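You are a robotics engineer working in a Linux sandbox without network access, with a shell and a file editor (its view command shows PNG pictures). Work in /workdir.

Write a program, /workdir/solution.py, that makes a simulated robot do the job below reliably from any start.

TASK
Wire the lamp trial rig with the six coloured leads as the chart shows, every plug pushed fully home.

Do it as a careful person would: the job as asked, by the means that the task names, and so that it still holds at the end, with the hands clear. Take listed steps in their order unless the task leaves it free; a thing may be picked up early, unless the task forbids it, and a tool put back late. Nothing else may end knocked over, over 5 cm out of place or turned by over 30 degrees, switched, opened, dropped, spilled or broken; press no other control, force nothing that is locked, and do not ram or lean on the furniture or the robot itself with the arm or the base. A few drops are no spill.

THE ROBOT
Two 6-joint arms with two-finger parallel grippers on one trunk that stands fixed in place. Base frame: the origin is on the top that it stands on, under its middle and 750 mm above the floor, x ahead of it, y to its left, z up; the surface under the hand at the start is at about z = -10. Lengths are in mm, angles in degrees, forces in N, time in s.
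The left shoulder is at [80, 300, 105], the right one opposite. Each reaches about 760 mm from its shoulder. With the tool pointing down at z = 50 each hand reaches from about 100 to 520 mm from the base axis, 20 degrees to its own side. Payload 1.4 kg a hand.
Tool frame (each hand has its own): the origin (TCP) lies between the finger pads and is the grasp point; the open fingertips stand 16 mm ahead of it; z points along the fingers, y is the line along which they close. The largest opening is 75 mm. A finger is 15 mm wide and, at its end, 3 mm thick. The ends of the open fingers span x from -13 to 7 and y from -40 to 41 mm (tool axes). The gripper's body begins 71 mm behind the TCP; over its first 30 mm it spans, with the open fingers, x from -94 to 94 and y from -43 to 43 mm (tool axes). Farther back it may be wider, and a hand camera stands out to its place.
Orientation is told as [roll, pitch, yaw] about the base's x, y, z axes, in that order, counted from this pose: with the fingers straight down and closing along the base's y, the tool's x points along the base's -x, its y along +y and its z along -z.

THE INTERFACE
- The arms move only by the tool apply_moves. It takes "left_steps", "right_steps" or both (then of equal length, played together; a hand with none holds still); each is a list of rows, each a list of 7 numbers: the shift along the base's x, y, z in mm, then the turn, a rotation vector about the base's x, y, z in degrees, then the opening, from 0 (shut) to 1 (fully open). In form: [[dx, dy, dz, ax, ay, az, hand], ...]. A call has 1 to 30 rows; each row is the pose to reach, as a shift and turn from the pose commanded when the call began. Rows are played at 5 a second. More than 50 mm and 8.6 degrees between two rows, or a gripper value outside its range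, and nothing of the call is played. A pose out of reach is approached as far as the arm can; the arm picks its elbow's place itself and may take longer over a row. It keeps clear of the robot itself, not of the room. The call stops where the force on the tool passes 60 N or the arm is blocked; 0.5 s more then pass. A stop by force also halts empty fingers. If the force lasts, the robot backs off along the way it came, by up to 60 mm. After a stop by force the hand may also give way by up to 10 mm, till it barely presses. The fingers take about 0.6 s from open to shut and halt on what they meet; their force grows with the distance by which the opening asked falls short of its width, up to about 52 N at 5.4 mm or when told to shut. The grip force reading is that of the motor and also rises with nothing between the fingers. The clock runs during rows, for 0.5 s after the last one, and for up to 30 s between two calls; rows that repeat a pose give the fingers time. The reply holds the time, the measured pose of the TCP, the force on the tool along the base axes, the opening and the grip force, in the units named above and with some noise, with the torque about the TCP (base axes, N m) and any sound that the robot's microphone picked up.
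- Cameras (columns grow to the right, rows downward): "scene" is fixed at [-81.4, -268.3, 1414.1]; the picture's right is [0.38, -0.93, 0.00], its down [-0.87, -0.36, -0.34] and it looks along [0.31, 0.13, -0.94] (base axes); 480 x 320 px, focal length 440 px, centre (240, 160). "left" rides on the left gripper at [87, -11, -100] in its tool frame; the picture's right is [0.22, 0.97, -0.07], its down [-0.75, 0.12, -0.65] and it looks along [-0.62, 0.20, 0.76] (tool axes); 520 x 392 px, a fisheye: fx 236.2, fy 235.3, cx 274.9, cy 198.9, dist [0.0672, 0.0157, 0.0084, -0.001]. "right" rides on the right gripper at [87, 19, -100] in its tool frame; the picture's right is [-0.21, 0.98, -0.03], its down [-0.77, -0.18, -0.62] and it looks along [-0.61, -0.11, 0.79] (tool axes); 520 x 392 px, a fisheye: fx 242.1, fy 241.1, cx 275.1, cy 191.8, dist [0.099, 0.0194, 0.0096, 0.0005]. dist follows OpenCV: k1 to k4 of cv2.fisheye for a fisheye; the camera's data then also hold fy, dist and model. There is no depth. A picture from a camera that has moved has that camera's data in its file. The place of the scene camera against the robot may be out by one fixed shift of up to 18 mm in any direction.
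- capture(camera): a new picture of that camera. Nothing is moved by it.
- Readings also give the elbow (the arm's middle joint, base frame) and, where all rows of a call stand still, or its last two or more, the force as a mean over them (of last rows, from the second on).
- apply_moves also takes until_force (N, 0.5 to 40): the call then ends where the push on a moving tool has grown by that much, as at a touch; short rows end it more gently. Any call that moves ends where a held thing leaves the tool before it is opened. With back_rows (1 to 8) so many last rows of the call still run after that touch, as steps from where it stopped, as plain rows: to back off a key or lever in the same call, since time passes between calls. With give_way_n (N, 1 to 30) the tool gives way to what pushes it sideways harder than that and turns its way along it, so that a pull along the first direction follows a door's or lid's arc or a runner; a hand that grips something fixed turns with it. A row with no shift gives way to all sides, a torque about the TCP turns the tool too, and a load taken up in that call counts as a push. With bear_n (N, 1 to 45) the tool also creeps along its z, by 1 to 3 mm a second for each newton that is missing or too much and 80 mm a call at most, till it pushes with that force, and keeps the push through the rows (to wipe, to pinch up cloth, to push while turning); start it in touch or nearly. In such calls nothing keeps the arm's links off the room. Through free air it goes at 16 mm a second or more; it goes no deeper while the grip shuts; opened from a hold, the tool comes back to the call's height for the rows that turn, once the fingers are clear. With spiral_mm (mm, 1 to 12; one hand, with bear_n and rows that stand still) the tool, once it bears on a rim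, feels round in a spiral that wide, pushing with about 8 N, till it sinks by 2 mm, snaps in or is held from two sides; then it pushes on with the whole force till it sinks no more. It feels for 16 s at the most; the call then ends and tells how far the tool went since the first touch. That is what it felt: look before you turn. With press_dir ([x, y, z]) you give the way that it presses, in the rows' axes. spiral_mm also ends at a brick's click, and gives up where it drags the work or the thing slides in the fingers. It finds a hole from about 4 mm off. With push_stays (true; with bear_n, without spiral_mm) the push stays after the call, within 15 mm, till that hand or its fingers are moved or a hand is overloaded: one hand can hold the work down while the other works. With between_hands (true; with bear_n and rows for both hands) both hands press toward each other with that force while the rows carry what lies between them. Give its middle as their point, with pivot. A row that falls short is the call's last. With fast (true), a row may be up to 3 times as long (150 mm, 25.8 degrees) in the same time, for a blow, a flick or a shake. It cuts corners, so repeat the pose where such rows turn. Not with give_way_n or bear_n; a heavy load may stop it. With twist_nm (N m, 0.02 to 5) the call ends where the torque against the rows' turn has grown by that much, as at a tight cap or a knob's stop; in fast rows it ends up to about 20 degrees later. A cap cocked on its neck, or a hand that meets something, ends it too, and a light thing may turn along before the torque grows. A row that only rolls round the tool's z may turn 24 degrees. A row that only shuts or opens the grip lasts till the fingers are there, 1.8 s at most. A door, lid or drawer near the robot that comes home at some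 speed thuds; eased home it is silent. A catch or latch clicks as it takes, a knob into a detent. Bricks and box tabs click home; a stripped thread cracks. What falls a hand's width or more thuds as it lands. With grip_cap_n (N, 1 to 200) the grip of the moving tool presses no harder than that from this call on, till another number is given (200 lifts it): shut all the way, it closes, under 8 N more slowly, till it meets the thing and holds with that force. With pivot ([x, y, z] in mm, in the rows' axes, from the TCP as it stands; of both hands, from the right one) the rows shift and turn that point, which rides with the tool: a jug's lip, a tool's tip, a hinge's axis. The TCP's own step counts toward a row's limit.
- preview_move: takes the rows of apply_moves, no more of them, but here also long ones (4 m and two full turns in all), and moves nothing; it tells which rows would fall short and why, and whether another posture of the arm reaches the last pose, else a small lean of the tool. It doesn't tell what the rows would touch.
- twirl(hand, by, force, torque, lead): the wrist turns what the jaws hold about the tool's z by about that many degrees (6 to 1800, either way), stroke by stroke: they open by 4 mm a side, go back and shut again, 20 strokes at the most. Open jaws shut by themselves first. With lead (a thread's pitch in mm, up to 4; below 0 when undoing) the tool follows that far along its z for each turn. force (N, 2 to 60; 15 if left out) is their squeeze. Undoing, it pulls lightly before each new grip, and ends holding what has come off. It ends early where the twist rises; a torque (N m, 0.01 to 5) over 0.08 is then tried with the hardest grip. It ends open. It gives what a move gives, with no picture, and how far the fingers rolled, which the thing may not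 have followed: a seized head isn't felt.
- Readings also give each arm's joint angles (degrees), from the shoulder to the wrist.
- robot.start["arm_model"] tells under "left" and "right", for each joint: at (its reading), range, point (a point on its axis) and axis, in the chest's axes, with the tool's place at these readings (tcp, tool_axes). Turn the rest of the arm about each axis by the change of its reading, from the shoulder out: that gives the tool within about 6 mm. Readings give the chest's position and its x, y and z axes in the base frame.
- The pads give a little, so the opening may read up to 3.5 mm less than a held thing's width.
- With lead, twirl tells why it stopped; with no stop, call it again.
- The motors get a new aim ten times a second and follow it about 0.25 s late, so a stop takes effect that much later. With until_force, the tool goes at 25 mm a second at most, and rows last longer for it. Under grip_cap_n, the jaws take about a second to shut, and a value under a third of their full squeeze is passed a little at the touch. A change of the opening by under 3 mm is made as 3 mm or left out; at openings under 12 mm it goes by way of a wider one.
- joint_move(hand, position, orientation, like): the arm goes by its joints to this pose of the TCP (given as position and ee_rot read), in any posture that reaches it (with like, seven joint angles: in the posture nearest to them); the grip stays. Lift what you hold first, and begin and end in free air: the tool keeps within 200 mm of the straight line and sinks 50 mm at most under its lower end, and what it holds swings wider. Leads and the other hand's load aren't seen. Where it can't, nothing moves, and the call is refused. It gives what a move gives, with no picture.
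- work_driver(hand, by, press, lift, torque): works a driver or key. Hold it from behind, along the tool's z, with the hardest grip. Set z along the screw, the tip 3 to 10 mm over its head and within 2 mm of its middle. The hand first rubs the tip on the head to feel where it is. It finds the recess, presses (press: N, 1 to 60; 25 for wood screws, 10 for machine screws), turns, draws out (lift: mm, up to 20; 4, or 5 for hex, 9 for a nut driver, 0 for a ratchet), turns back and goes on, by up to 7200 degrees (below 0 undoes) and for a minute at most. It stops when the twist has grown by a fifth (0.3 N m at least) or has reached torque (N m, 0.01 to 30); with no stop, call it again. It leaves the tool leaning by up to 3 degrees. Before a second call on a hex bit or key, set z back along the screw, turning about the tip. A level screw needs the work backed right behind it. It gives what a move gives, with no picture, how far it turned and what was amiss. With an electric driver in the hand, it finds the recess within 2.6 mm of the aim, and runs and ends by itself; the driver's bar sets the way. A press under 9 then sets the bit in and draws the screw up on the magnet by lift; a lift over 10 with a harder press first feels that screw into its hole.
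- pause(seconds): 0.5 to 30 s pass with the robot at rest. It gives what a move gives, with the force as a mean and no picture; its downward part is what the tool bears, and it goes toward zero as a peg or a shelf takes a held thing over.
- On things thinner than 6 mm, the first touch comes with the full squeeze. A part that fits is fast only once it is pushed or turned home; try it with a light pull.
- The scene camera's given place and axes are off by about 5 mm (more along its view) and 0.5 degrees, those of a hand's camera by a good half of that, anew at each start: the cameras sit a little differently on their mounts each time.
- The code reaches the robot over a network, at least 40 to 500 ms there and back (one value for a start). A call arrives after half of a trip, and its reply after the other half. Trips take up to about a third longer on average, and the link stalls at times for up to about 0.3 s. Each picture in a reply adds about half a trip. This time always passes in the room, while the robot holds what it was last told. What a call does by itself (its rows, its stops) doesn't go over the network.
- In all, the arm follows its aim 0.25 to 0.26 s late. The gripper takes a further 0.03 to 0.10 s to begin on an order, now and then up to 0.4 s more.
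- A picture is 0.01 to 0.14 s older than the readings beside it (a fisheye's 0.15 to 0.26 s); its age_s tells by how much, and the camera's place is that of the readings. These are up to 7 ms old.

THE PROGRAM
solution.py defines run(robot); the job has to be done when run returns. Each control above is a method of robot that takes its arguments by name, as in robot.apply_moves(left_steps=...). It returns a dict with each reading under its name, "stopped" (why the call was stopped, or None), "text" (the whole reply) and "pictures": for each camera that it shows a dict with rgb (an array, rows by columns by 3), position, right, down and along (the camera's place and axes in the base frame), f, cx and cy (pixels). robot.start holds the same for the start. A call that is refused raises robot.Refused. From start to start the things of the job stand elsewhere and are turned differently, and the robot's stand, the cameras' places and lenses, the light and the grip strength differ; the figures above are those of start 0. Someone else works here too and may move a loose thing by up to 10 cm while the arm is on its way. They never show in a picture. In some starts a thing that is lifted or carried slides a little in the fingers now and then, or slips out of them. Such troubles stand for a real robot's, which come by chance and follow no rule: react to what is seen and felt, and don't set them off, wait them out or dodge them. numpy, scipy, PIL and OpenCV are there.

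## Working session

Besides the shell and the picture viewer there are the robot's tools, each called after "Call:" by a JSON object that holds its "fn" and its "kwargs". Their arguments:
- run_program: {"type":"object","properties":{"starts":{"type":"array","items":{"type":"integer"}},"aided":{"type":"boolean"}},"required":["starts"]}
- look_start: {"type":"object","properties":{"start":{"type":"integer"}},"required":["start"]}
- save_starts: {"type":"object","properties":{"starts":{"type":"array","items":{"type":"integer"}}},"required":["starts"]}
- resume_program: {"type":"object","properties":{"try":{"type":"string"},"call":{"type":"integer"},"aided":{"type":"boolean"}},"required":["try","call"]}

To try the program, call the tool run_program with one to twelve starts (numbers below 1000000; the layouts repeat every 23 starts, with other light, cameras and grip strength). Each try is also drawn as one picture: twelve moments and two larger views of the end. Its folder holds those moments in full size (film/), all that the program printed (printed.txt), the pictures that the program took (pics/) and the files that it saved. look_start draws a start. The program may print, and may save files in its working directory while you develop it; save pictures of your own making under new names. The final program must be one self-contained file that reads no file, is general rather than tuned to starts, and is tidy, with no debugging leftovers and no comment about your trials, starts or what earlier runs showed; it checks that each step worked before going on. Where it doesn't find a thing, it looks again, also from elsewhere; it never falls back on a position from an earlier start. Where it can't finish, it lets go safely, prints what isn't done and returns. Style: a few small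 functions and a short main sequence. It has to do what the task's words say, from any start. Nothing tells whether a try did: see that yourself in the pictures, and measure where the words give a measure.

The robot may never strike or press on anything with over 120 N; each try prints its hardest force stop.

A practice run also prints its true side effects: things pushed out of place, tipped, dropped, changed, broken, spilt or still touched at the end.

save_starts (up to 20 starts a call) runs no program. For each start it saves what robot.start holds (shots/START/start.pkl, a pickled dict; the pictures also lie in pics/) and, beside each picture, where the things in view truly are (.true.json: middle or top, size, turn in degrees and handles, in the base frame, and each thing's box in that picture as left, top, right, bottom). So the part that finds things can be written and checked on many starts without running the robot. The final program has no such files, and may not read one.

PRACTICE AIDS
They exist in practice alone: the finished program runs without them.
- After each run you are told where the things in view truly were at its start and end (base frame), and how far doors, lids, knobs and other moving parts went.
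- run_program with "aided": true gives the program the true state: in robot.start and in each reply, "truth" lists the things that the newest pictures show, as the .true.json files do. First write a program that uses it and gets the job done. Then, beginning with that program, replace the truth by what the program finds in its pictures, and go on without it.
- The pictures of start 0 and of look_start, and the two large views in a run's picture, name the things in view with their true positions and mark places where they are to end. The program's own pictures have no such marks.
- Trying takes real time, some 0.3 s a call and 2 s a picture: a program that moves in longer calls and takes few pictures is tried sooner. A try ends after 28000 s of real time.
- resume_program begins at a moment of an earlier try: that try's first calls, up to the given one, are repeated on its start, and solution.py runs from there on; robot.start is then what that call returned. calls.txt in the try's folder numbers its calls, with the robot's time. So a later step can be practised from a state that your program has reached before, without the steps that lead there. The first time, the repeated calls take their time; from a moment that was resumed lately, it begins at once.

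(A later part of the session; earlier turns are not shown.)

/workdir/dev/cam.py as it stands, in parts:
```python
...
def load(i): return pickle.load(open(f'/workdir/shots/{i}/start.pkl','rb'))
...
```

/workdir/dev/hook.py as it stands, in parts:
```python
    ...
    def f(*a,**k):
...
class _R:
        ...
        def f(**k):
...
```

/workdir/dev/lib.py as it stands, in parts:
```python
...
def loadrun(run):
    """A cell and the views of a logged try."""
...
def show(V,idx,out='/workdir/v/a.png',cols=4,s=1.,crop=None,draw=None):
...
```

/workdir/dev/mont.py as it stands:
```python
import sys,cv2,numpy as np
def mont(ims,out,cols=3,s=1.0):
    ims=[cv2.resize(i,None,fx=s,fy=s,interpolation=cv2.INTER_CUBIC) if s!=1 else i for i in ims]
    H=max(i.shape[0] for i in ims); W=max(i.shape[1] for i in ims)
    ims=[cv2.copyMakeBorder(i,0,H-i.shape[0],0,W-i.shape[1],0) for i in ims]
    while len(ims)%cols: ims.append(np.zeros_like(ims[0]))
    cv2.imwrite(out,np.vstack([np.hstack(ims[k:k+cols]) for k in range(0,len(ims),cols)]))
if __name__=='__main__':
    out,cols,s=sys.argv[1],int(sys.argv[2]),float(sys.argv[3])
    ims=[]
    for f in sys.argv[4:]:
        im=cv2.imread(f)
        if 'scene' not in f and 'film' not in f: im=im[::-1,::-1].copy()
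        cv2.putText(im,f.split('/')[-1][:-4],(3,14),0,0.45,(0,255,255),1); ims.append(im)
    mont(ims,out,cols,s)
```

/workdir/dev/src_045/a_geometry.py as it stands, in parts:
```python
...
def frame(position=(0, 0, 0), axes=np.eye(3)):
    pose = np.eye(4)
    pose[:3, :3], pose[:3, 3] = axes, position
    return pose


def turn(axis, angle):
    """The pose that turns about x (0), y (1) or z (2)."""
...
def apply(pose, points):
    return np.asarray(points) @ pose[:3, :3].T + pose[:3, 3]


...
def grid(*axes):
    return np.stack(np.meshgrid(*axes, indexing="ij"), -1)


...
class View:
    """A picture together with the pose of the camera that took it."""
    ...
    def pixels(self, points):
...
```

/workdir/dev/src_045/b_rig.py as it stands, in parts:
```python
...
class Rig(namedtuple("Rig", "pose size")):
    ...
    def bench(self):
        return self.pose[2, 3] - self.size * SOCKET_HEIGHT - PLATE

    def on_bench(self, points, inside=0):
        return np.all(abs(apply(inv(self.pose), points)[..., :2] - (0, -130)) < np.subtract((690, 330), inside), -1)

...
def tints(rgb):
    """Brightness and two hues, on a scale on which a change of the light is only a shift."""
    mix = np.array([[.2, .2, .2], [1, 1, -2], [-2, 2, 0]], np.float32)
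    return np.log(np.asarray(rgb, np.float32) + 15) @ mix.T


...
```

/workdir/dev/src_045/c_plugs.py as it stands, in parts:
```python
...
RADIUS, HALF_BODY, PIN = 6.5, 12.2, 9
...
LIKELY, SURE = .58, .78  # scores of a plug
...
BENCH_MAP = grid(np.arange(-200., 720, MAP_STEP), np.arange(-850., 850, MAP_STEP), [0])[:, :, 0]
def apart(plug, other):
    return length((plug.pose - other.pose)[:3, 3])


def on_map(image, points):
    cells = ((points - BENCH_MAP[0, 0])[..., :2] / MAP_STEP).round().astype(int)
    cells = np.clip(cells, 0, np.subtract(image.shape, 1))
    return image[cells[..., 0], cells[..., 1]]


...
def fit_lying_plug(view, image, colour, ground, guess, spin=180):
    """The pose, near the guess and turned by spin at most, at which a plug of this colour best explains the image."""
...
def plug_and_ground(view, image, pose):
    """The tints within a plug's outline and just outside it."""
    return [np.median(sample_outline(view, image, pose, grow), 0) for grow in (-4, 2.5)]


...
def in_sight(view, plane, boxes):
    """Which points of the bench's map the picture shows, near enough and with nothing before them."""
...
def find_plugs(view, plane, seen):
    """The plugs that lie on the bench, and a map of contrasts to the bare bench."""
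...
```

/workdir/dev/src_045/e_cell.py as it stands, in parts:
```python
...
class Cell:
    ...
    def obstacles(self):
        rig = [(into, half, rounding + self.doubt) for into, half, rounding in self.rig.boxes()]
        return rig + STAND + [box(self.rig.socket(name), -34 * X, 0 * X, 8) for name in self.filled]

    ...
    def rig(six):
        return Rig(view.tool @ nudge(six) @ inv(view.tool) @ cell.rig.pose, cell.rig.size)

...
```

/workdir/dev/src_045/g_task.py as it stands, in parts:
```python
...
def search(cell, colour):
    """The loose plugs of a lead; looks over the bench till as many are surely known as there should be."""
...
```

```bash
cd /workdir && grep -v "    F\|refusal\| R$\|held(" runs/047_start7010/dev.txt | cut -c1-130 | grep -v "look_at\|== step" | head -90
```

```text
  87 1004 v25 plain [1.7 1.7 1.8] [ 0 11 12]
  87 1004 v25 read_chart  {'brown': ['SUPPLY OUT', 'SURGE IN'], 'black': ['SURGE OUT', 'DRIVER IN'], 'purple': ['DUSK OUT', 'DRIVE
 102    0 v25 plan move_plug black(350,164,-0|-84) 0.89 left(t0,l0)L12 (261,209,-0|-78)
 109 1053 v26 hover  black(351,161,-0|-84) 0.90
 113 1061 v26 take 12.5 [-24.2   0.    9.5]
 118 1070 v26 lay  None
 208    0 v45 plan plug_in black(250,180,-0|-93) 0.76 left(t36,l0) DRIVER IN
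 214 1200 v46 TROUBLE the black plug is not where it was seen
 214 1200 v46 let_go  None
 214 1200 v46 let_go  None
 288    0 v61 plan plug_in black(249,179,-0|-94) 0.76 left(t36,l0) DRIVER IN
 295 1320 v62 TROUBLE the black plug is not where it was seen
 295 1320 v62 let_go  None
 295 1320 v62 let_go  None
 377    0 v77 plan plug_in black(252,185,-0|78) 0.73 right(t40,l0) DRIVER IN
 383 1447 v78 hover  black(251,188,-0|79) 0.71
 387 1455 v78 take 12.7 [-19.6   0.   28. ]
 397 1476 v81 push_in False
 408 1503 v82 EXTRA {'stopped in row 6 (right hand)': 'the arm was blocked; the commanded pose is now the measured one'} stopped i
 408 1503 v82 push_in False
 420 1535 v83 push_in False
 430 1561 v84 push_in False
 436 1575 v85 push_in False
 443 1591 v86 push_in False
 454 1618 v87 EXTRA {'stopped in row 7 (right hand)': 'the arm was blocked; the commanded pose is now the measured one'} stopped i
 454 1618 v87 push_in False
 460 1632 v88 push_in False
 468 1653 v89 push_in False
 469 1655 v89 TROUBLE the plug didn't go into DRIVER IN
 469 1655 v89 let_go  None
 476 1672 v89 lay  None
 476 1672 v89 let_go  None
 582    0 v106 plan drag_lead (248,270,-0|90) left(t0,l0) (280,301,-0|90)
 593 1803 v106 lay  None
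 619    0 v108 plan move_plug black(249,201,-0|173) 0.81 left(t-0,l0)F (251,208,-0|-84)
 623 1827 v109 hover  black(252,200,-0|171) 0.82
 627 1836 v109 take 12.5 [20.  0.  8.]
 632 1847 v109 lay  None
 710    0 v125 plan drag_lead (256,254,-0|75) left(t0,l0) (265,302,-0|75)
 721 1970 v125 lay  None
 751    0 v127 plan move_plug black(247,207,-0|-156) 0.78 left(t-0,l0)F (277,213,-0|-86)
 755 1996 v128 hover  black(249,208,-0|-155) 0.81
 759 2005 v128 take 12.5 [22.2  0.   7.8]
 764 2014 v128 lay  None
 791    0 v129 plan move_plug black(266,197,-0|-140) 0.79 left(t0,l0) (298,253,-0|82)
 797 2040 v130 hover  black(266,194,-0|-140) 0.80
 801 2049 v130 take 12.5 [-19.1   0.    7.6]
 808 2064 v130 lay  None
 885    0 v147 plan plug_in black(311,247,-0|6) 0.78 left(t36,l0) DRIVER IN
 889 2176 v148 TROUBLE the black plug is not where it was seen
 889 2176 v148 let_go  None
 889 2176 v148 let_go  None
 965    0 v163 plan move_plug black(311,245,-0|-165) 0.64 left(t-20,l0)F (242,200,-0|-108)
 969 2277 v164 TROUBLE the black plug is not where it was seen
 969 2277 v164 let_go  None
 969 2277 v164 let_go  None
1056    0 v179 plan drag_lead (266,298,-0|45) left(t20,l0) (309,174,-0|45)
1067 2405 v179 lay  None
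1101 2433 v181 plan drag_lead (280,230,-0|105) left(t0,l0) (256,265,-0|105)
1112 2453 v181 lay  None
1122    0 v182 plan plug_in black(309,193,-0|-58) 0.78 left(t36,l0) DRIVER IN
1128 2470 v183 hover  black(310,191,-0|-61) 0.71
1132 2478 v183 take 12.4 [-21.9   0.   25.9]
1143 2500 v186 EXTRA {'heard': 'snap'} None
1143 2500 v186 push_in True
1166    0 v188 plan drag_lead (196,158,-0|165) left(t-0,l0)F (121,146,-0|165)
1177 2550 v188 lay  None
1256    0 v204 plan plug_in purple(186,126,-0|-22) 0.99 left(t36,l0) DUSK OUT
1262 2656 v205 hover  purple(187,126,-0|-21) 0.94
1266 2664 v205 take 12.4 [-22.7   0.   27.4]
1275 2679 v208 EXTRA {'heard': 'snap'} None
1275 2679 v208 push_in True
1327    0 v216 plan move_plug purple(125,327,-0|135) 0.99 left(t37,l0)FL-22 (186,130,-0|-110)
1331 2746 v217 TROUBLE the purple plug is not where it was seen
1331 2746 v217 let_go  None
1331 2746 v217 let_go  None
1399    0 v231 plan drag_lead (202,262,-0|135) left(t20,l0)F (236,152,-0|135)
1410 2859 v231 lay  None
1447    0 v236 plan drag_lead (176,200,-0|150) left(t20,l0)F (234,122,-0|150)
1458 2912 v236 lay  None
1502    0 v239 plan move_plug purple(94,160,-0|173) 0.97 left(t20,l0)F (147,99,-0|-116)
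1506 2949 v240 hover  purple(97,162,-0|173) 0.98
1510 2958 v240 take 12.5 [15.8  0.  17.9]
1515 2966 v240 lay  None
1527    0 v241 plan plug_in purple(110,95,-0|-162) 0.97 left(t36,l0) DRIVER DIM
1533 2990 v242 hover  purple(105,91,-0|-162) 0.93
1537 2998 v242 take 12.5 [-19.6   0.   27.3]
1549 3023 v245 EXTRA {'heard': 'snap'} None
1549 3023 v245 push_in True
1557 3040 v246 check_sockets  None
```

```bash
cd /workdir && cat > /tmp/t.py <<'E'
exec(open('dev/lib.py').read())
c,V,C=loadrun('047_start7010')
show(V,[26,27,46,62,78,79,81,148,164,217],cols=4,s=.9)
E
python3 /tmp/t.py; sed -n 1,148p src/c_plugs.py; sed -n 164,200p src/c_plugs.py
```

```text
# ---------------------------------------------------------------- seeing plugs

# A plug's axes: toward its pin, to the left, up; from the middle of its body.
RADIUS, HALF_BODY, PIN = 6.5, 12.2, 9
TIP = frame((HALF_BODY + PIN) * X)
Plug = namedtuple("Plug", "colour pose score")
LEAD_TINTS = {"brown": (-.22, .92, -1.1), "black": (-.33, .11, -.35), "purple": (-.08, -.8, -1.1),  # against the bench
              "red": (-.28, 1.25, -2.3), "yellow": (0, 2.35, -.84), "white": (.33, .22, -.44)}
LIKELY, SURE = .58, .78  # scores of a plug
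MAP_STEP = 2
BENCH_MAP = grid(np.arange(-200., 720, MAP_STEP), np.arange(-850., 850, MAP_STEP), [0])[:, :, 0]


def apart(plug, other):
    return length((plug.pose - other.pose)[:3, 3])


def on_map(image, points):
    cells = ((points - BENCH_MAP[0, 0])[..., :2] / MAP_STEP).round().astype(int)
    cells = np.clip(cells, 0, np.subtract(image.shape, 1))
    return image[cells[..., 0], cells[..., 1]]


def outline(grow):
    """Points round a plug's body as it is seen: along it, beside it, toward the end's visible rim."""
    radius, half = RADIUS + grow, HALF_BODY + grow
    arc = np.radians([20, 45, 70, 90, 110, 135, 160])
    front = np.c_[np.full(7, half), radius * np.cos(arc), radius * np.sin(arc)]
    sides = grid(np.linspace(-10, 10, 4), [-radius, radius], [0]).reshape(-1, 3)
    return np.vstack([front, -front[[0, 1, 5, 6]], sides])


def sample_plugs(view, image, centres, axes, points):
    """The image's values at such points, for many guesses of a plug."""
    sight = centres - view.pose[:3, 3]
    beside = unit(np.cross(axes, sight))
    rim = np.cross(axes, beside) * np.sign((axes * sight).sum(-1, keepdims=True))
    return view.sample(image, centres[:, None] + points @ np.stack([axes, beside, rim], 1))


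def fit_lying_plug(view, image, colour, ground, guess, spin=180):
    """The pose, near the guess and turned by spin at most, at which a plug of this colour best explains the image."""
    from_ground = np.minimum(length(image - ground), max(length(colour - ground), 1.3))
    likeness = 1 / (1 + ((length(image - colour) + .02) / (from_ground + .02)) ** 4)
    parts = [(np.outer([-18, -22, -26, -30, -34], X), .3), (np.outer([20, 25, 29, 33], X), -.3),
             (outline(-4), .4), (outline(-1.2), .6), (outline(1.2), -.6), (outline(3.5), -.4)]
    points = np.vstack([part for part, _ in parts])
    weights = np.concatenate([np.full(len(part), weight / len(part) / 1.3) for part, weight in parts])
    best = np.array([[*guess[:3, 3], heading(guess[:, 0])]])
    for shifts, turns, kept in ((np.arange(-14, 15, 2), np.arange(-spin, spin, 15), 16),
                                (np.arange(-2, 2.1, 1), np.arange(-8, 9, 4), 3),
                                (np.arange(-.6, .7, .3), np.arange(-2, 3), 1)):
        guesses = (best[:, None] + grid(shifts, shifts, [0], turns).reshape(-1, 4)).reshape(-1, 4)
        values = sample_plugs(view, likeness, guesses[:, :3], level(guesses[:, 3]), points)
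        scores = values @ weights - .18 * values[:, -8:].reshape(-1, 4, 2).mean(1).max(1)  # neither side goes on
        best = guesses[np.argsort(-scores)[:kept]]
    return frame(best[0, :3]) @ turn(2, best[0, 3]), scores.max()


def sample_outline(view, image, pose, grow):
    return sample_plugs(view, image, pose[None, :3, 3], pose[None, :3, 0], outline(grow))[0]


def plug_and_ground(view, image, pose):
    """The tints within a plug's outline and just outside it."""
    return [np.median(sample_outline(view, image, pose, grow), 0) for grow in (-4, 2.5)]


def colour_name(tint, bench):
    contrast = tint - bench
    miss, name = min((length(contrast - strength * np.array(LEAD_TINTS[name])), name) for name in LEAD_TINTS
                     for strength in np.arange(.65, 1.3, .05))
    if name in ("red", "brown"):  # told apart by their own hue, since gloss washes out that of the bench
        name = "red" if tint @ (0, -.5, -1) > .62 else "brown"
    return name if miss < .5 * length(contrast) > .13 else None


def see_held(views, tip):
    """The pose of the held plug's tip in the tool's axes, by the edges of its body's two ends."""
    images = [cv2.GaussianBlur(tints(view.rgb) * np.float32([2, .5, .5]), (0, 0), .6) for view in views]
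    body, radius = tip @ inv(TIP), views[-1].opening / 2 + .3
    ups = np.arange(-10, 10.1, .25)
    shifts = grid([0], np.arange(-1.5, 1.6, .25), ups)[0]

    def edge(end, angles):
        inner, outer = (shifts.reshape(-1, 1, 3) + end * X + level(angles)[:, ::-1] * (radius + by) for by in (-.5, .5))
        steps = [view.sample(image, apply(view.tool @ body, inner)) - view.sample(image, apply(view.tool @ body, outer))
                 for view, image in zip(views, images)]
        return (length(steps) / (length(steps) + .15)).mean((0, 2)).reshape(shifts.shape[:2])

    eye = (inv(views[-1].tool @ body) @ views[-1].pose)[0, 3]
    rear, front = (edge(end, range(0, 360, 12) if end * eye > 0 else range(-50, 51, 10))
                   for end in (-HALF_BODY, HALF_BODY))
    scores = rear[:, :, None] + .5 * front[:, None] - .001 * ups[:, None] ** 2 - .015 * abs(ups[:, None] - ups)
    side, low, high = np.unravel_index(scores.argmax(), scores.shape)
    pitch = heading((2 * HALF_BODY, ups[low] - ups[high]))
    return body @ frame((shifts[side, low] + shifts[side, high]) / 2) @ turn(1, pitch) @ TIP


def gripper_mask(view):
    """255 where the picture shows the room, 0 where it shows the camera's own gripper or nothing."""
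    mask = np.where(cv2.blur(view.rgb, (9, 9)).max(-1) > 8, 255, 0).astype(np.uint8)
    half = view.opening / 2
    finger = np.array([(7, half, 16), (7, half + 4, 16), (7, half + 14, -20), (7, half + 27, -50),
                       (7, half + 27, -70), (7, half, -70), (-58, half, -42)])
    body = (level(range(0, 360, 15)) * 55 + [[[-44, 0, -62]], [[-44, 0, -150]]]).reshape(-1, 3)
    for part in (finger, finger * (1, -1, 1), body):
        cv2.fillConvexPoly(mask, cv2.convexHull(view.pixels(apply(view.tool, part)).astype(np.int32)), 0)
    return mask


def ball_mask(view, balls):
    """0 where these balls are in the picture, else 255."""
    mask = np.full(view.rgb.shape[:2], 255, np.uint8)
    radii = (balls[:, 3] + 10) * view.focal[0] / length(balls[:, :3] - view.pose[:3, 3])
    for (x, y), radius in zip(view.pixels(balls[:, :3]), radii):
        cv2.circle(mask, (round(x), round(y)), round(radius), 0, -1)
    return mask


def in_sight(view, plane, boxes):
    """Which points of the bench's map the picture shows, near enough and with nothing before them."""
    eye, height = view.pose[:3, 3], plane[0, 0, 2]
    seen = view.sample(gripper_mask(view), plane)
    for into, half, rounding in boxes:
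        corners = apply(inv(into), grid(*np.outer(half + rounding, (-1, 1))).reshape(-1, 3))
        corners[:, 2] = np.maximum(corners[:, 2], height)
        stretch = (eye[2] - height) / np.maximum(eye[2] - corners[:, 2:], 10)
        shadow = ((eye + (corners - eye) * stretch) - plane[0, 0])[:, 1::-1] / MAP_STEP
        cv2.fillConvexPoly(seen, cv2.convexHull(shadow.astype(np.int32)), 0)
    return (seen > 250) & (length(plane - eye) < min(2.6 * (eye[2] - height), 380))


def strength_of(colour, contrast):
    """How strongly a lead's colour shows at each point of a map of contrasts."""
    return np.maximum(3 * contrast @ unit(np.array(LEAD_TINTS[colour])) - 2 * length(contrast), 0)


def blobs(contrast):
    """Cells of the map at which something thick has the colour of a lead."""
    cells = []
    for colour in LEAD_TINTS:
        thick = cv2.GaussianBlur(cv2.erode(strength_of(colour, contrast), None), (0, 0), 2.5)
        cells += [cell for cell in np.argwhere((thick == cv2.dilate(thick, np.ones((9, 9)))) & (thick > .1))
                  if all(length(cell - other) > 3 for other in cells)]
    return cells




def find_plugs(view, plane, seen):
    """The plugs that lie on the bench, and a map of contrasts to the bare bench."""
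    image, flat = tints(view.rgb), cv2.medianBlur(view.sample(view.rgb, plane), 3)
    around = cv2.blur(flat * (1. * seen[..., None]), (45, 45)) / (cv2.blur(1. * seen, (45, 45))[..., None] + 1e-6)
    flat[~seen] = around[~seen]
    bench = tints(cv2.medianBlur(flat, 41))
    contrast = (tints(flat) - bench) * seen[..., None]
    plugs = []
    for i, j in blobs(contrast):
        colour = tints(np.median(flat[max(i - 2, 0):i + 3, max(j - 2, 0):j + 3], (0, 1)))
        pose, _ = fit_lying_plug(view, image, colour, bench[i, j], frame(plane[i, j]))
        colour, shadow = plug_and_ground(view, image, pose)
        name = colour_name(colour, bench[i, j])
        if name and np.mean(sample_outline(view, gripper_mask(view), pose, 2.5) > 0) > .85:
            plugs.append(Plug(name, *fit_lying_plug(view, image, colour, shadow, pose)))
    return [plug for plug in plugs if plug.score > LIKELY and on_map(seen, plug.pose[:3, 3])], contrast
```

View /workdir/v/a.png

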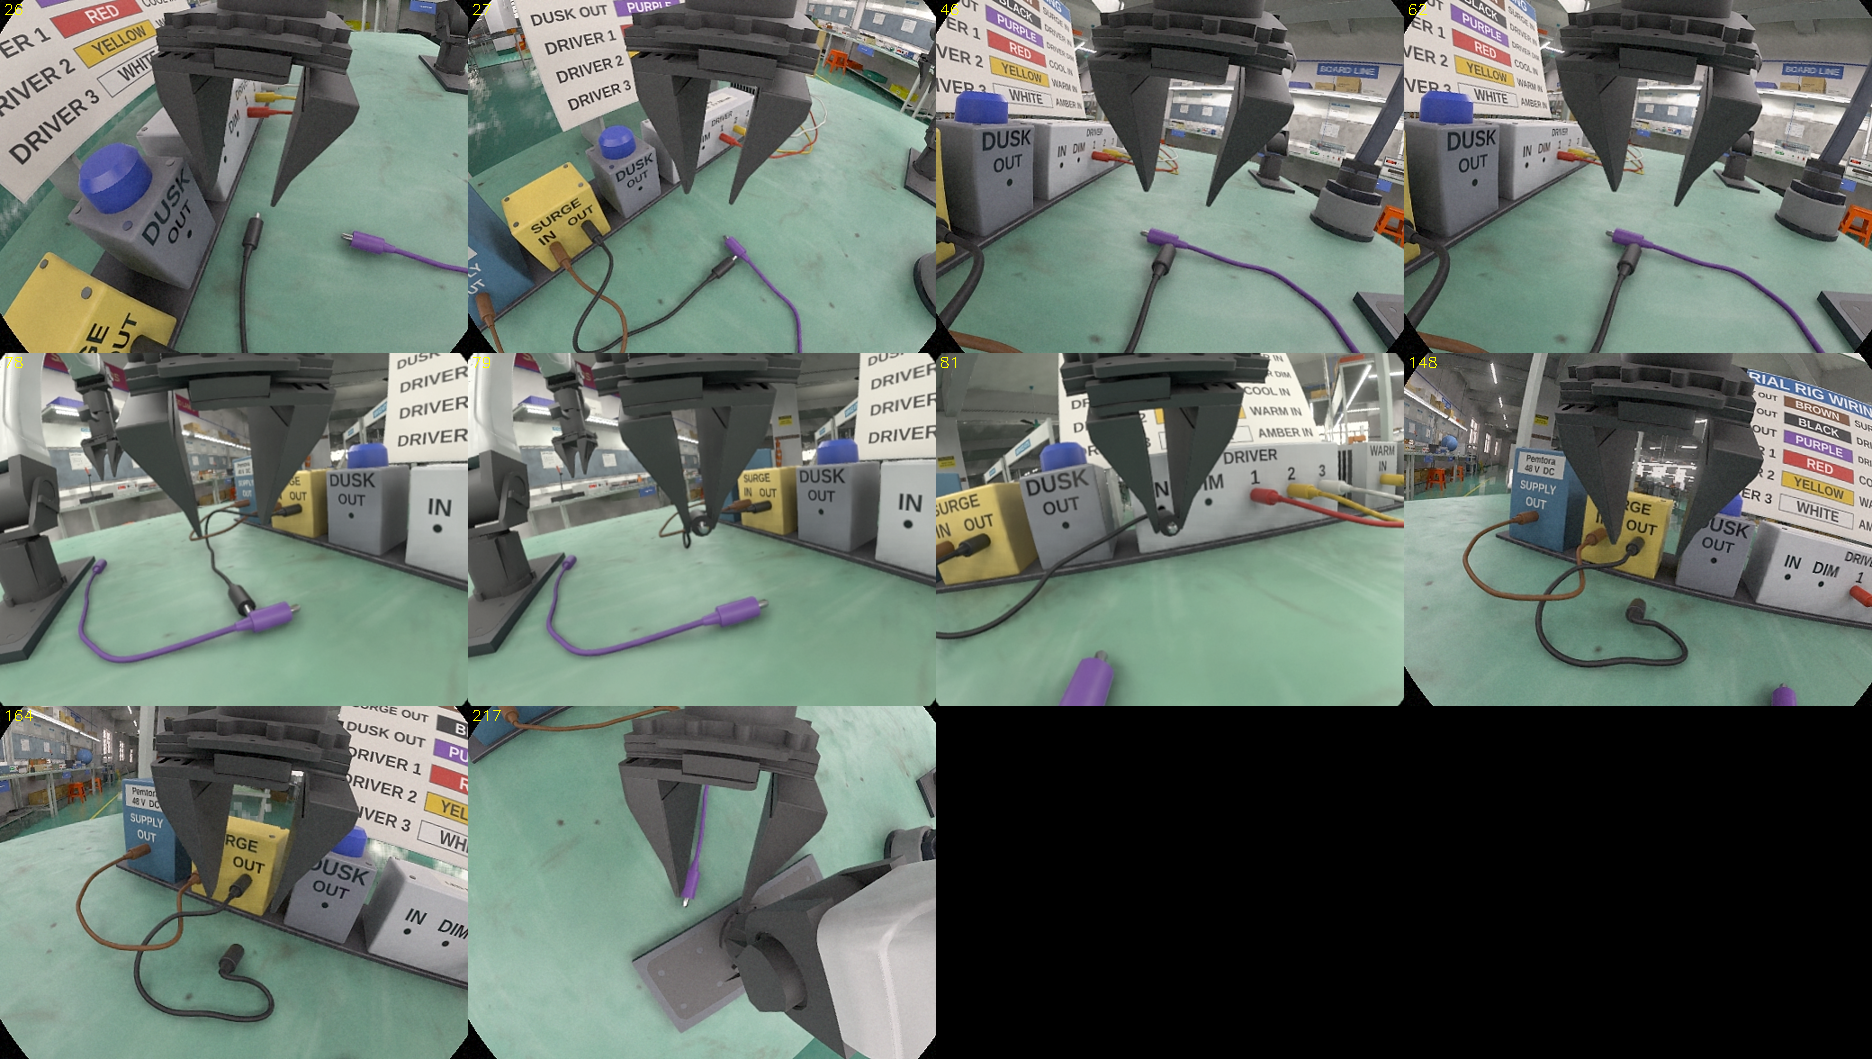

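```bash
cd /workdir && cat runs/0{38,40,41,43,45}_*/printed.txt | sed -E 's/^[a-z]+ lead: //; s/(black|brown|red|white|purple|yellow) //; s/(SUPPLY|SURGE|DUSK|DRIVER|WARM|COOL|AMBER) [A-Z0-9]+/S/g; s/[0-9]+/N/g' | cut -c1-80 | sort | uniq -c | sort -rn | head -20; grep -c "didn't go into" runs/0{38,40,41,43,45}_*/printed.txt | grep -v ":0" | tr '\n' ' '; grep -h "not where" runs/0{38,40,41,43,45}_*/printed.txt | sort | uniq -c; ls dev | tr '\n' ' '
```

```text
    134 no plug can be found and reached
     64 the plug is not where it was seen
     51 All twelve plugs are home.
     19 the lead was not gripped
     13 the right arm stopped: out of reach
     10 the plug doesn't follow the hand
      9 the left arm stopped: out of reach
      8 the plug in S is not home
      8 the plug didn't go into S
      6 the plug slipped in the fingers
      3 the plug was not gripped
      3 Not done: no plug is home in S.
      1 the right arm stopped: stopped in row N (right hand): the force on the tool pass
      1 the right arm stopped: stopped in row N (right hand): the arm was blocked (arm n
      1 the right arm can't reach
      1 the left arm stopped: stopped in row N (left hand): the held thing left the tool
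      1 the left arm can't reach
      1 Not done: no plug is home in S, S.
      1 CRASH RuntimeError('dev time limit')
runs/038_start2301/printed.txt:1 runs/038_start2324/printed.txt:1 runs/040_start5011/printed.txt:2 runs/041_start5034/printed.txt:3 runs/043_start6022/printed.txt:1      11 black lead: the black plug is not where it was seen
      5 brown lead: the brown plug is not where it was seen
      3 purple lead: the purple plug is not where it was seen
     29 red lead: the red plug is not where it was seen
     15 white lead: the white plug is not where it was seen
      1 yellow lead: the yellow plug is not where it was seen
R.txt build.sh cache_019_start3.pkl cache_019_start4.pkl cache_023_start15.pkl cache_023_start6.pkl cache_024_start12.pkl cache_024_start22.pkl cache_025_start46.pkl cache_025_start47.pkl cache_025_start48.pkl cache_025_start51.pkl cache_025_start53.pkl cache_026_start89.pkl cache_027_start55.pkl cache_027_start56.pkl cache_027_start57.pkl cache_031_start59.pkl cache_031_start60.pkl cache_031_start62.pkl cache_031_start77.pkl cache_032_start112.pkl cache_032_start63.pkl cache_032_start64.pkl cache_032_start65.pkl cache_032_start67.pkl cache_033_start116.pkl cache_033_start93.pkl cal0.pkl cal23.pkl cam.py crop.py e10.py e11.py e12.py e2.py e3.py e4.py e5.py e6.py e7.py e8.py e9.py ed.py fake.py fitkin.py front.png hook.py kin.py lib.py mont.py pnp_truth.py rigmeasure.py rigs.pkl sfm.py sm.py src_033 src_038 src_040 src_041 src_044 src_045 t.py t_aim.py t_blk.py t_br.py t_cal.py t_cal2.py t_cal3.py t_calgap.py t_calls.py t_calsim.py t_chart.py t_chart2.py t_col.py t_col2.py t_det.py t_dim.py t_end.py t_f.py t_gap.py t_guess.py t_held.py t_hov.py t_hov2.py t_in.py t_lay.py t_lead.py t_near.py t_o.py t_one.py t_ov.py t_p.py t_path.py t_path2.py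 t_pick.py t_pics.py t_pitch.py t_plan.py t_plan2.py t_push.py t_push2.py t_push3.py t_rb.py t_reach.py t_read.py t_read0.py t_read2.py t_sc.py t_sc2.py t_self.py t_snap.py t_snap2.py t_spot.py t_step.py t_unused.py t_why.py 
```

```bash
cd /workdir && cat > dev/t_trb.py <<'E'
exec(open('dev/lib.py').read())
import re
# usage: TEXT RUNGLOB... -> the hover views of the steps that ended with that trouble
ims=[]
for d in sorted(sum((glob.glob('runs/%s*'%g) for g in sys.argv[2:]),[])):
    if not os.path.exists(d+'/dev.txt'): continue
    L=[l for l in open(d+'/dev.txt') if 'TROUBLE' in l and sys.argv[1] in l]
    if not L: continue
    c,V,C=loadrun(os.path.basename(d))
    for l in L:
        i=int(re.search(r' v(\d+)',l).group(1))
        while 'hover' not in V[i].why: i-=1
        im=(255*(V[i].rgb[::-1,::-1,::-1]/255.)**.75).astype(np.uint8)[160:370,150:360].copy()
        cv2.putText(im,'%s %d %s'%(d[5:8]+d[14:],i,(re.search('the (\w+) plug',l) or 'xx')[1][:3]),(3,14),0,.45,(0,255,255),1); ims.append(im)
mont(ims,'v/a.png',9)
E
python3 dev/t_trb.py "didn't go" 038 04 2>&1 | tail -3; cp v/a.png v/b.png; python3 dev/t_trb.py "not where" 038 04 2>&1 | tail -3
```

```text
/workdir/dev/t_trb.py:14: SyntaxWarning: invalid escape sequence '\w'
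  cv2.putText(im,'%s %d %s'%(d[5:8]+d[14:],i,(re.search('the (\w+) plug',l) or 'xx')[1][:3]),(3,14),0,.45,(0,255,255),1); ims.append(im)
          ~~~~~~~^^^^^^^^^^^^^^^^^^^^^
  File "<string>", line 13, in loadrun
EOFError: Ran out of input
```

View /workdir/v/b.png

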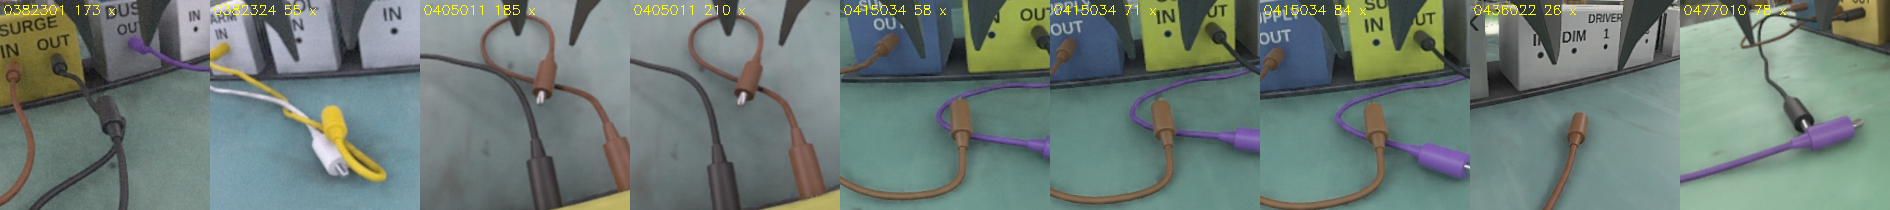

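View /workdir/v/a.png

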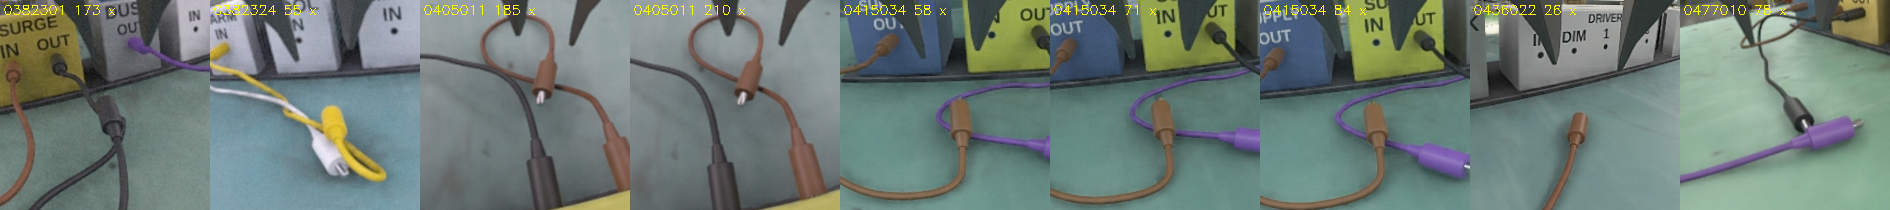

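```bash
cd /workdir && sed -i "s/    if not L: continue/    if not L or not os.path.exists(d+'\/log.pkl') or os.path.getsize(d+'\/log.pkl')<1000: continue/; s/re.search('the (/re.search(r'the (/" dev/t_trb.py; ls -la runs/0{38,4}*/log.pkl | awk '$5<2000000{print $5,$9}'; python3 dev/t_trb.py "not where" 040 041 043 047 2>&1 | tail -3
```

```text
(no output)
```

View /workdir/v/a.png

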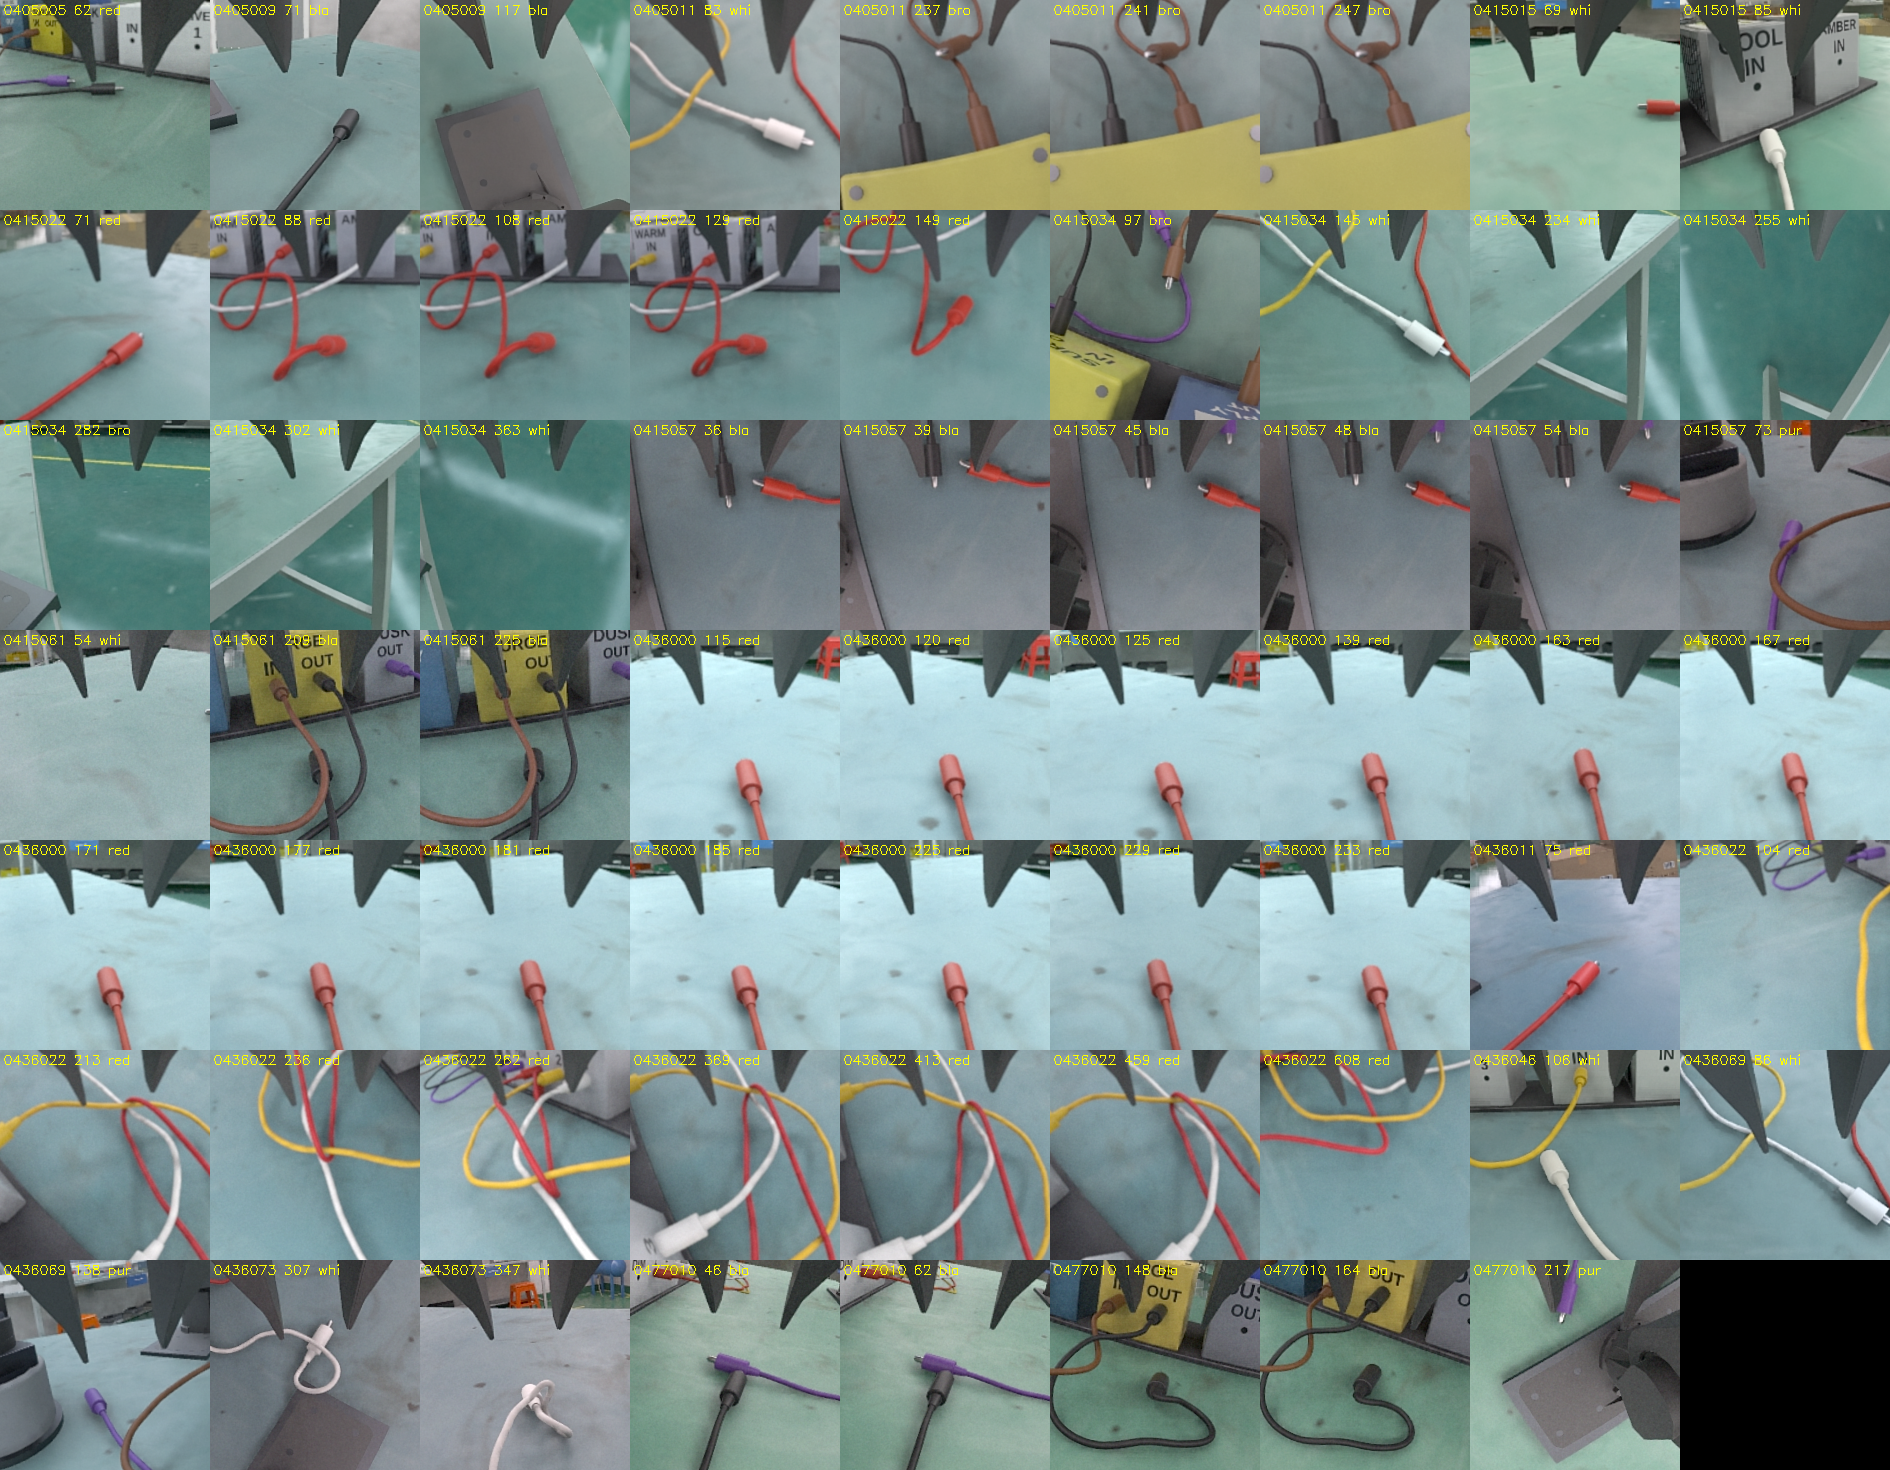

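```bash
cd /workdir && nproc && cat > dev/t_dirset.py <<'E'
exec(open('dev/lib.py').read())
from multiprocessing import Pool
def one(d):
    run=os.path.basename(d); c,V,C=loadrun(run); out=[]; snaps=sorted(c.D['snaps']); ev=c.D['events']
    def add(i,pose,col,kind):
        v=V[i]; plane=BENCH_MAP+(c.rig.bench()+RADIUS)*Z
        if not on_map(in_sight(v,plane,c.obstacles()),apply(pose,[(0,0,0),(20,0,0),(-20,0,0),(0,9,0),(0,-9,0)])).all(): return
        out.append((run,i,kind,col,np.array(pose),dict(v.__dict__,arm=None,rgb=None)))
    for n,c0,c1,a,r in ev:
        if n=='hover' and any(e[0]=='plug_in' and e[1]<=c0 and e[2]>=c1 for e in ev):
            s=max(k for k in snaps if k<=c0)
            for i,v in enumerate(V):
                if s<v.call<=c1: add(i,r[1],r[0],'hover' if 'hover' in v.why else 'look')
    z=c.rig.bench()+RADIUS
    if run=='047_start7010':
        for i in range(27,79): add(i,frame((250,182,z))@turn(2,-95),'black','hard')
        for i in range(131,180): add(i,frame((311,246,z))@turn(2,8),'black','hard2')
    return out
if __name__=='__main__':
    S=sum(Pool(4).map(one,[d for g in('040','041','043','047') for d in glob.glob('runs/%s*'%g)]),[])
    pickle.dump(S,open('/tmp/dirset.pkl','wb')); import collections; print(collections.Counter(s[2] for s in S))
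E
time python3 dev/t_dirset.py 2>&1 | tail -3
```

```text
2
Counter({'hover': 371, 'look': 320, 'hard': 17, 'hard2': 11})
real	0m43.777s
user	1m12.550s
sys	0m11.005s
```

```bash
cd /workdir && cat > dev/t_dir.py <<'E'
exec(open('dev/lib.py').read())
import inspect,re
from multiprocessing import Pool
S=pickle.load(open('/tmp/dirset.pkl','rb'))
S=[s for s in S if not (s[0][:3]=='047' and 62<s[1]<80 and s[2][:4]!='hard') and not (s[0]=='040_start5011' and 170<s[1]<211)]
src=re.search(r'def fit_lying_plug.*?\n\n\n',open('src/c_plugs.py').read(),re.S)[0]
old="(np.outer([-18, -22, -26, -30, -34], X), .3), (np.outer([20, 25, 29, 33], X), -.3)"
VAR={'old':src,
 'near':src.replace(old,"(np.outer([-16,-19,-22,-25,-28], X), .3), (np.outer([18,21,24,27], X), -.3)"),
 'boot':src.replace(old,"(np.outer([-18,-22,-26,-30], X), .2), (grid([-17,-20],[-2.5,2.5],[0]).reshape(-1,3),.1), (np.outer([20,25,29], X), -.2), (grid([19,22],[-2.5,2.5],[0]).reshape(-1,3),-.1)"),
 'cap.8':src.replace('1.3))','.8))',1),
 'near.8':src.replace('1.3))','.8))',1).replace(old,"(np.outer([-16,-19,-22,-25,-28], X), .3), (np.outer([18,21,24,27], X), -.3)")}
F={}
for k,t in VAR.items(): exec(t); F[k]=fit_lying_plug
def one(s):
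    run,i,kind,col,pose,d=s; v=View.__new__(View); v.__dict__.update(d); v.rgb=cv2.imread(v.file)[...,::-1].copy(); im=tints(v.rgb)
    pose,_=F['old'](v,im,*plug_and_ground(v,im,pose),pose,30); pg=plug_and_ground(v,im,pose)
    return [[f(v,im,*pg,pose@turn(2,a),45)[1] for a in (0,180)] for f in F.values()]
if __name__=='__main__':
    R=np.array(Pool(2).map(one,S,20)); K=np.array([s[2] for s in S])
    for j,k in enumerate(F):
        print(k)
        for kind in ('hover','look','hard','hard2'):
            r=R[K==kind,j]; m=r[:,0]-r[:,1]; print('  ',kind,'score',np.percentile(r[:,0],[2,10,50]),'margin',np.percentile(m,[1,5,50]),'wrong',(m<0).sum(),len(m))
E
time python3 dev/t_dir.py 2>&1 | tail -30
```

```text
old
   hover score [0.81 0.87 0.94] margin [0.08 0.2  0.24] wrong 3 371
   look score [0.68 0.83 0.94] margin [0.07 0.18 0.34] wrong 2 320
   hard score [0.37 0.52 0.64] margin [-0.1  -0.09 -0.03] wrong 11 17
   hard2 score [0.58 0.58 0.6 ] margin [-0.03 -0.02  0.  ] wrong 5 11
near
   hover score [0.75 0.83 0.91] margin [0.03 0.11 0.16] wrong 3 371
   look score [0.68 0.81 0.93] margin [0.08 0.14 0.28] wrong 2 320
   hard score [0.39 0.5  0.65] margin [-0.14 -0.12 -0.04] wrong 11 17
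   hard2 score [0.56 0.56 0.62] margin [-0.04 -0.04 -0.02] wrong 8 11
boot
   hover score [0.78 0.84 0.92] margin [0.06 0.14 0.21] wrong 3 371
   look score [0.68 0.81 0.93] margin [0.09 0.17 0.31] wrong 3 320
   hard score [0.4  0.49 0.62] margin [-0.12 -0.12 -0.03] wrong 10 17
   hard2 score [0.58 0.58 0.62] margin [-0.02 -0.02 -0.01] wrong 7 11
cap.8
   hover score [0.8  0.87 0.94] margin [0.1  0.19 0.24] wrong 3 371
   look score [0.67 0.83 0.94] margin [0.08 0.18 0.34] wrong 1 320
   hard score [0.4  0.66 0.77] margin [-0.01  0.03  0.1 ] wrong 1 17
   hard2 score [0.58 0.58 0.6 ] margin [-0.03 -0.02  0.  ] wrong 5 11
near.8
   hover score [0.74 0.83 0.91] margin [0.03 0.11 0.16] wrong 3 371
   look score [0.68 0.81 0.93] margin [0.06 0.14 0.28] wrong 1 320
   hard score [0.38 0.61 0.75] margin [-0.03 -0.02  0.07] wrong 3 17
   hard2 score [0.56 0.56 0.62] margin [-0.04 -0.04 -0.02] wrong 8 11
real	2m18.243s
user	3m18.182s
sys	1m7.962s
```

```bash
cd /workdir && cat > dev/t_cap.py <<'E'
exec(open('dev/lib.py').read())
import re
from multiprocessing import Pool
src=re.search(r'def fit_lying_plug.*?\n\n\n',open('src/c_plugs.py').read(),re.S)[0]
F=[]
for t in (src,src.replace('1.3))','.8))',1)): exec(t); F.append(fit_lying_plug)
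def one(d):
    global fit_lying_plug
    c,V,C=loadrun(os.path.basename(d)); out=[]; n=0; plane=BENCH_MAP+(c.rig.bench()+RADIUS)*Z
    for i,v in list(enumerate(V))[24::7][:22]:
        if not {'look_at','hover'}&set(v.why): continue
        c.filled=v.filled; seen=in_sight(v,plane,c.obstacles())&c.rig.on_bench(plane); P=[]
        for fit_lying_plug in F: P.append(find_plugs(v,plane,seen)[0])
        n+=len(P[0])
        for k in (0,1):
            for p in P[k]:
                o=max([q.score for q in P[1-k] if apart(p,q)<8 and p.pose[:3,0]@q.pose[:3,0]>.8]+[0])
                if o==0 or p.score>SURE>o and p.score-o>.02:
                    x,y=v.pixels(p.pose[:3,3]); im=cv2.resize(cv2.getRectSubPix(v.rgb[...,::-1].copy(),(64,64),(float(x),float(y))),None,fx=2,fy=2)
                    q=(v.pixels(apply(p.pose,25*X))-(x,y))*2+64; cv2.circle(im,tuple(q.astype(int)),2,(0,255,0),-1)
                    cv2.putText(im,'%s %s %.2f'%(['old','new'][k],p.colour[:3],p.score),(2,12),0,.42,(0,255,255) if k else (255,255,0),1); out.append((k,im))
    return out,n
if __name__=='__main__':
    R=Pool(2).map(one,[d for g in('040','041','043') for d in glob.glob('runs/%s*'%g)],1); S=sorted(sum((r[0] for r in R),[]),key=lambda s:s[0]); print(sum(r[1] for r in R),len(S)); mont([s[1] for s in S],'v/a.png',14)
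E
time python3 dev/t_cap.py 2>&1 | tail -5
```

```text
734 23
real	6m13.684s
user	9m58.157s
sys	1m49.844s
```

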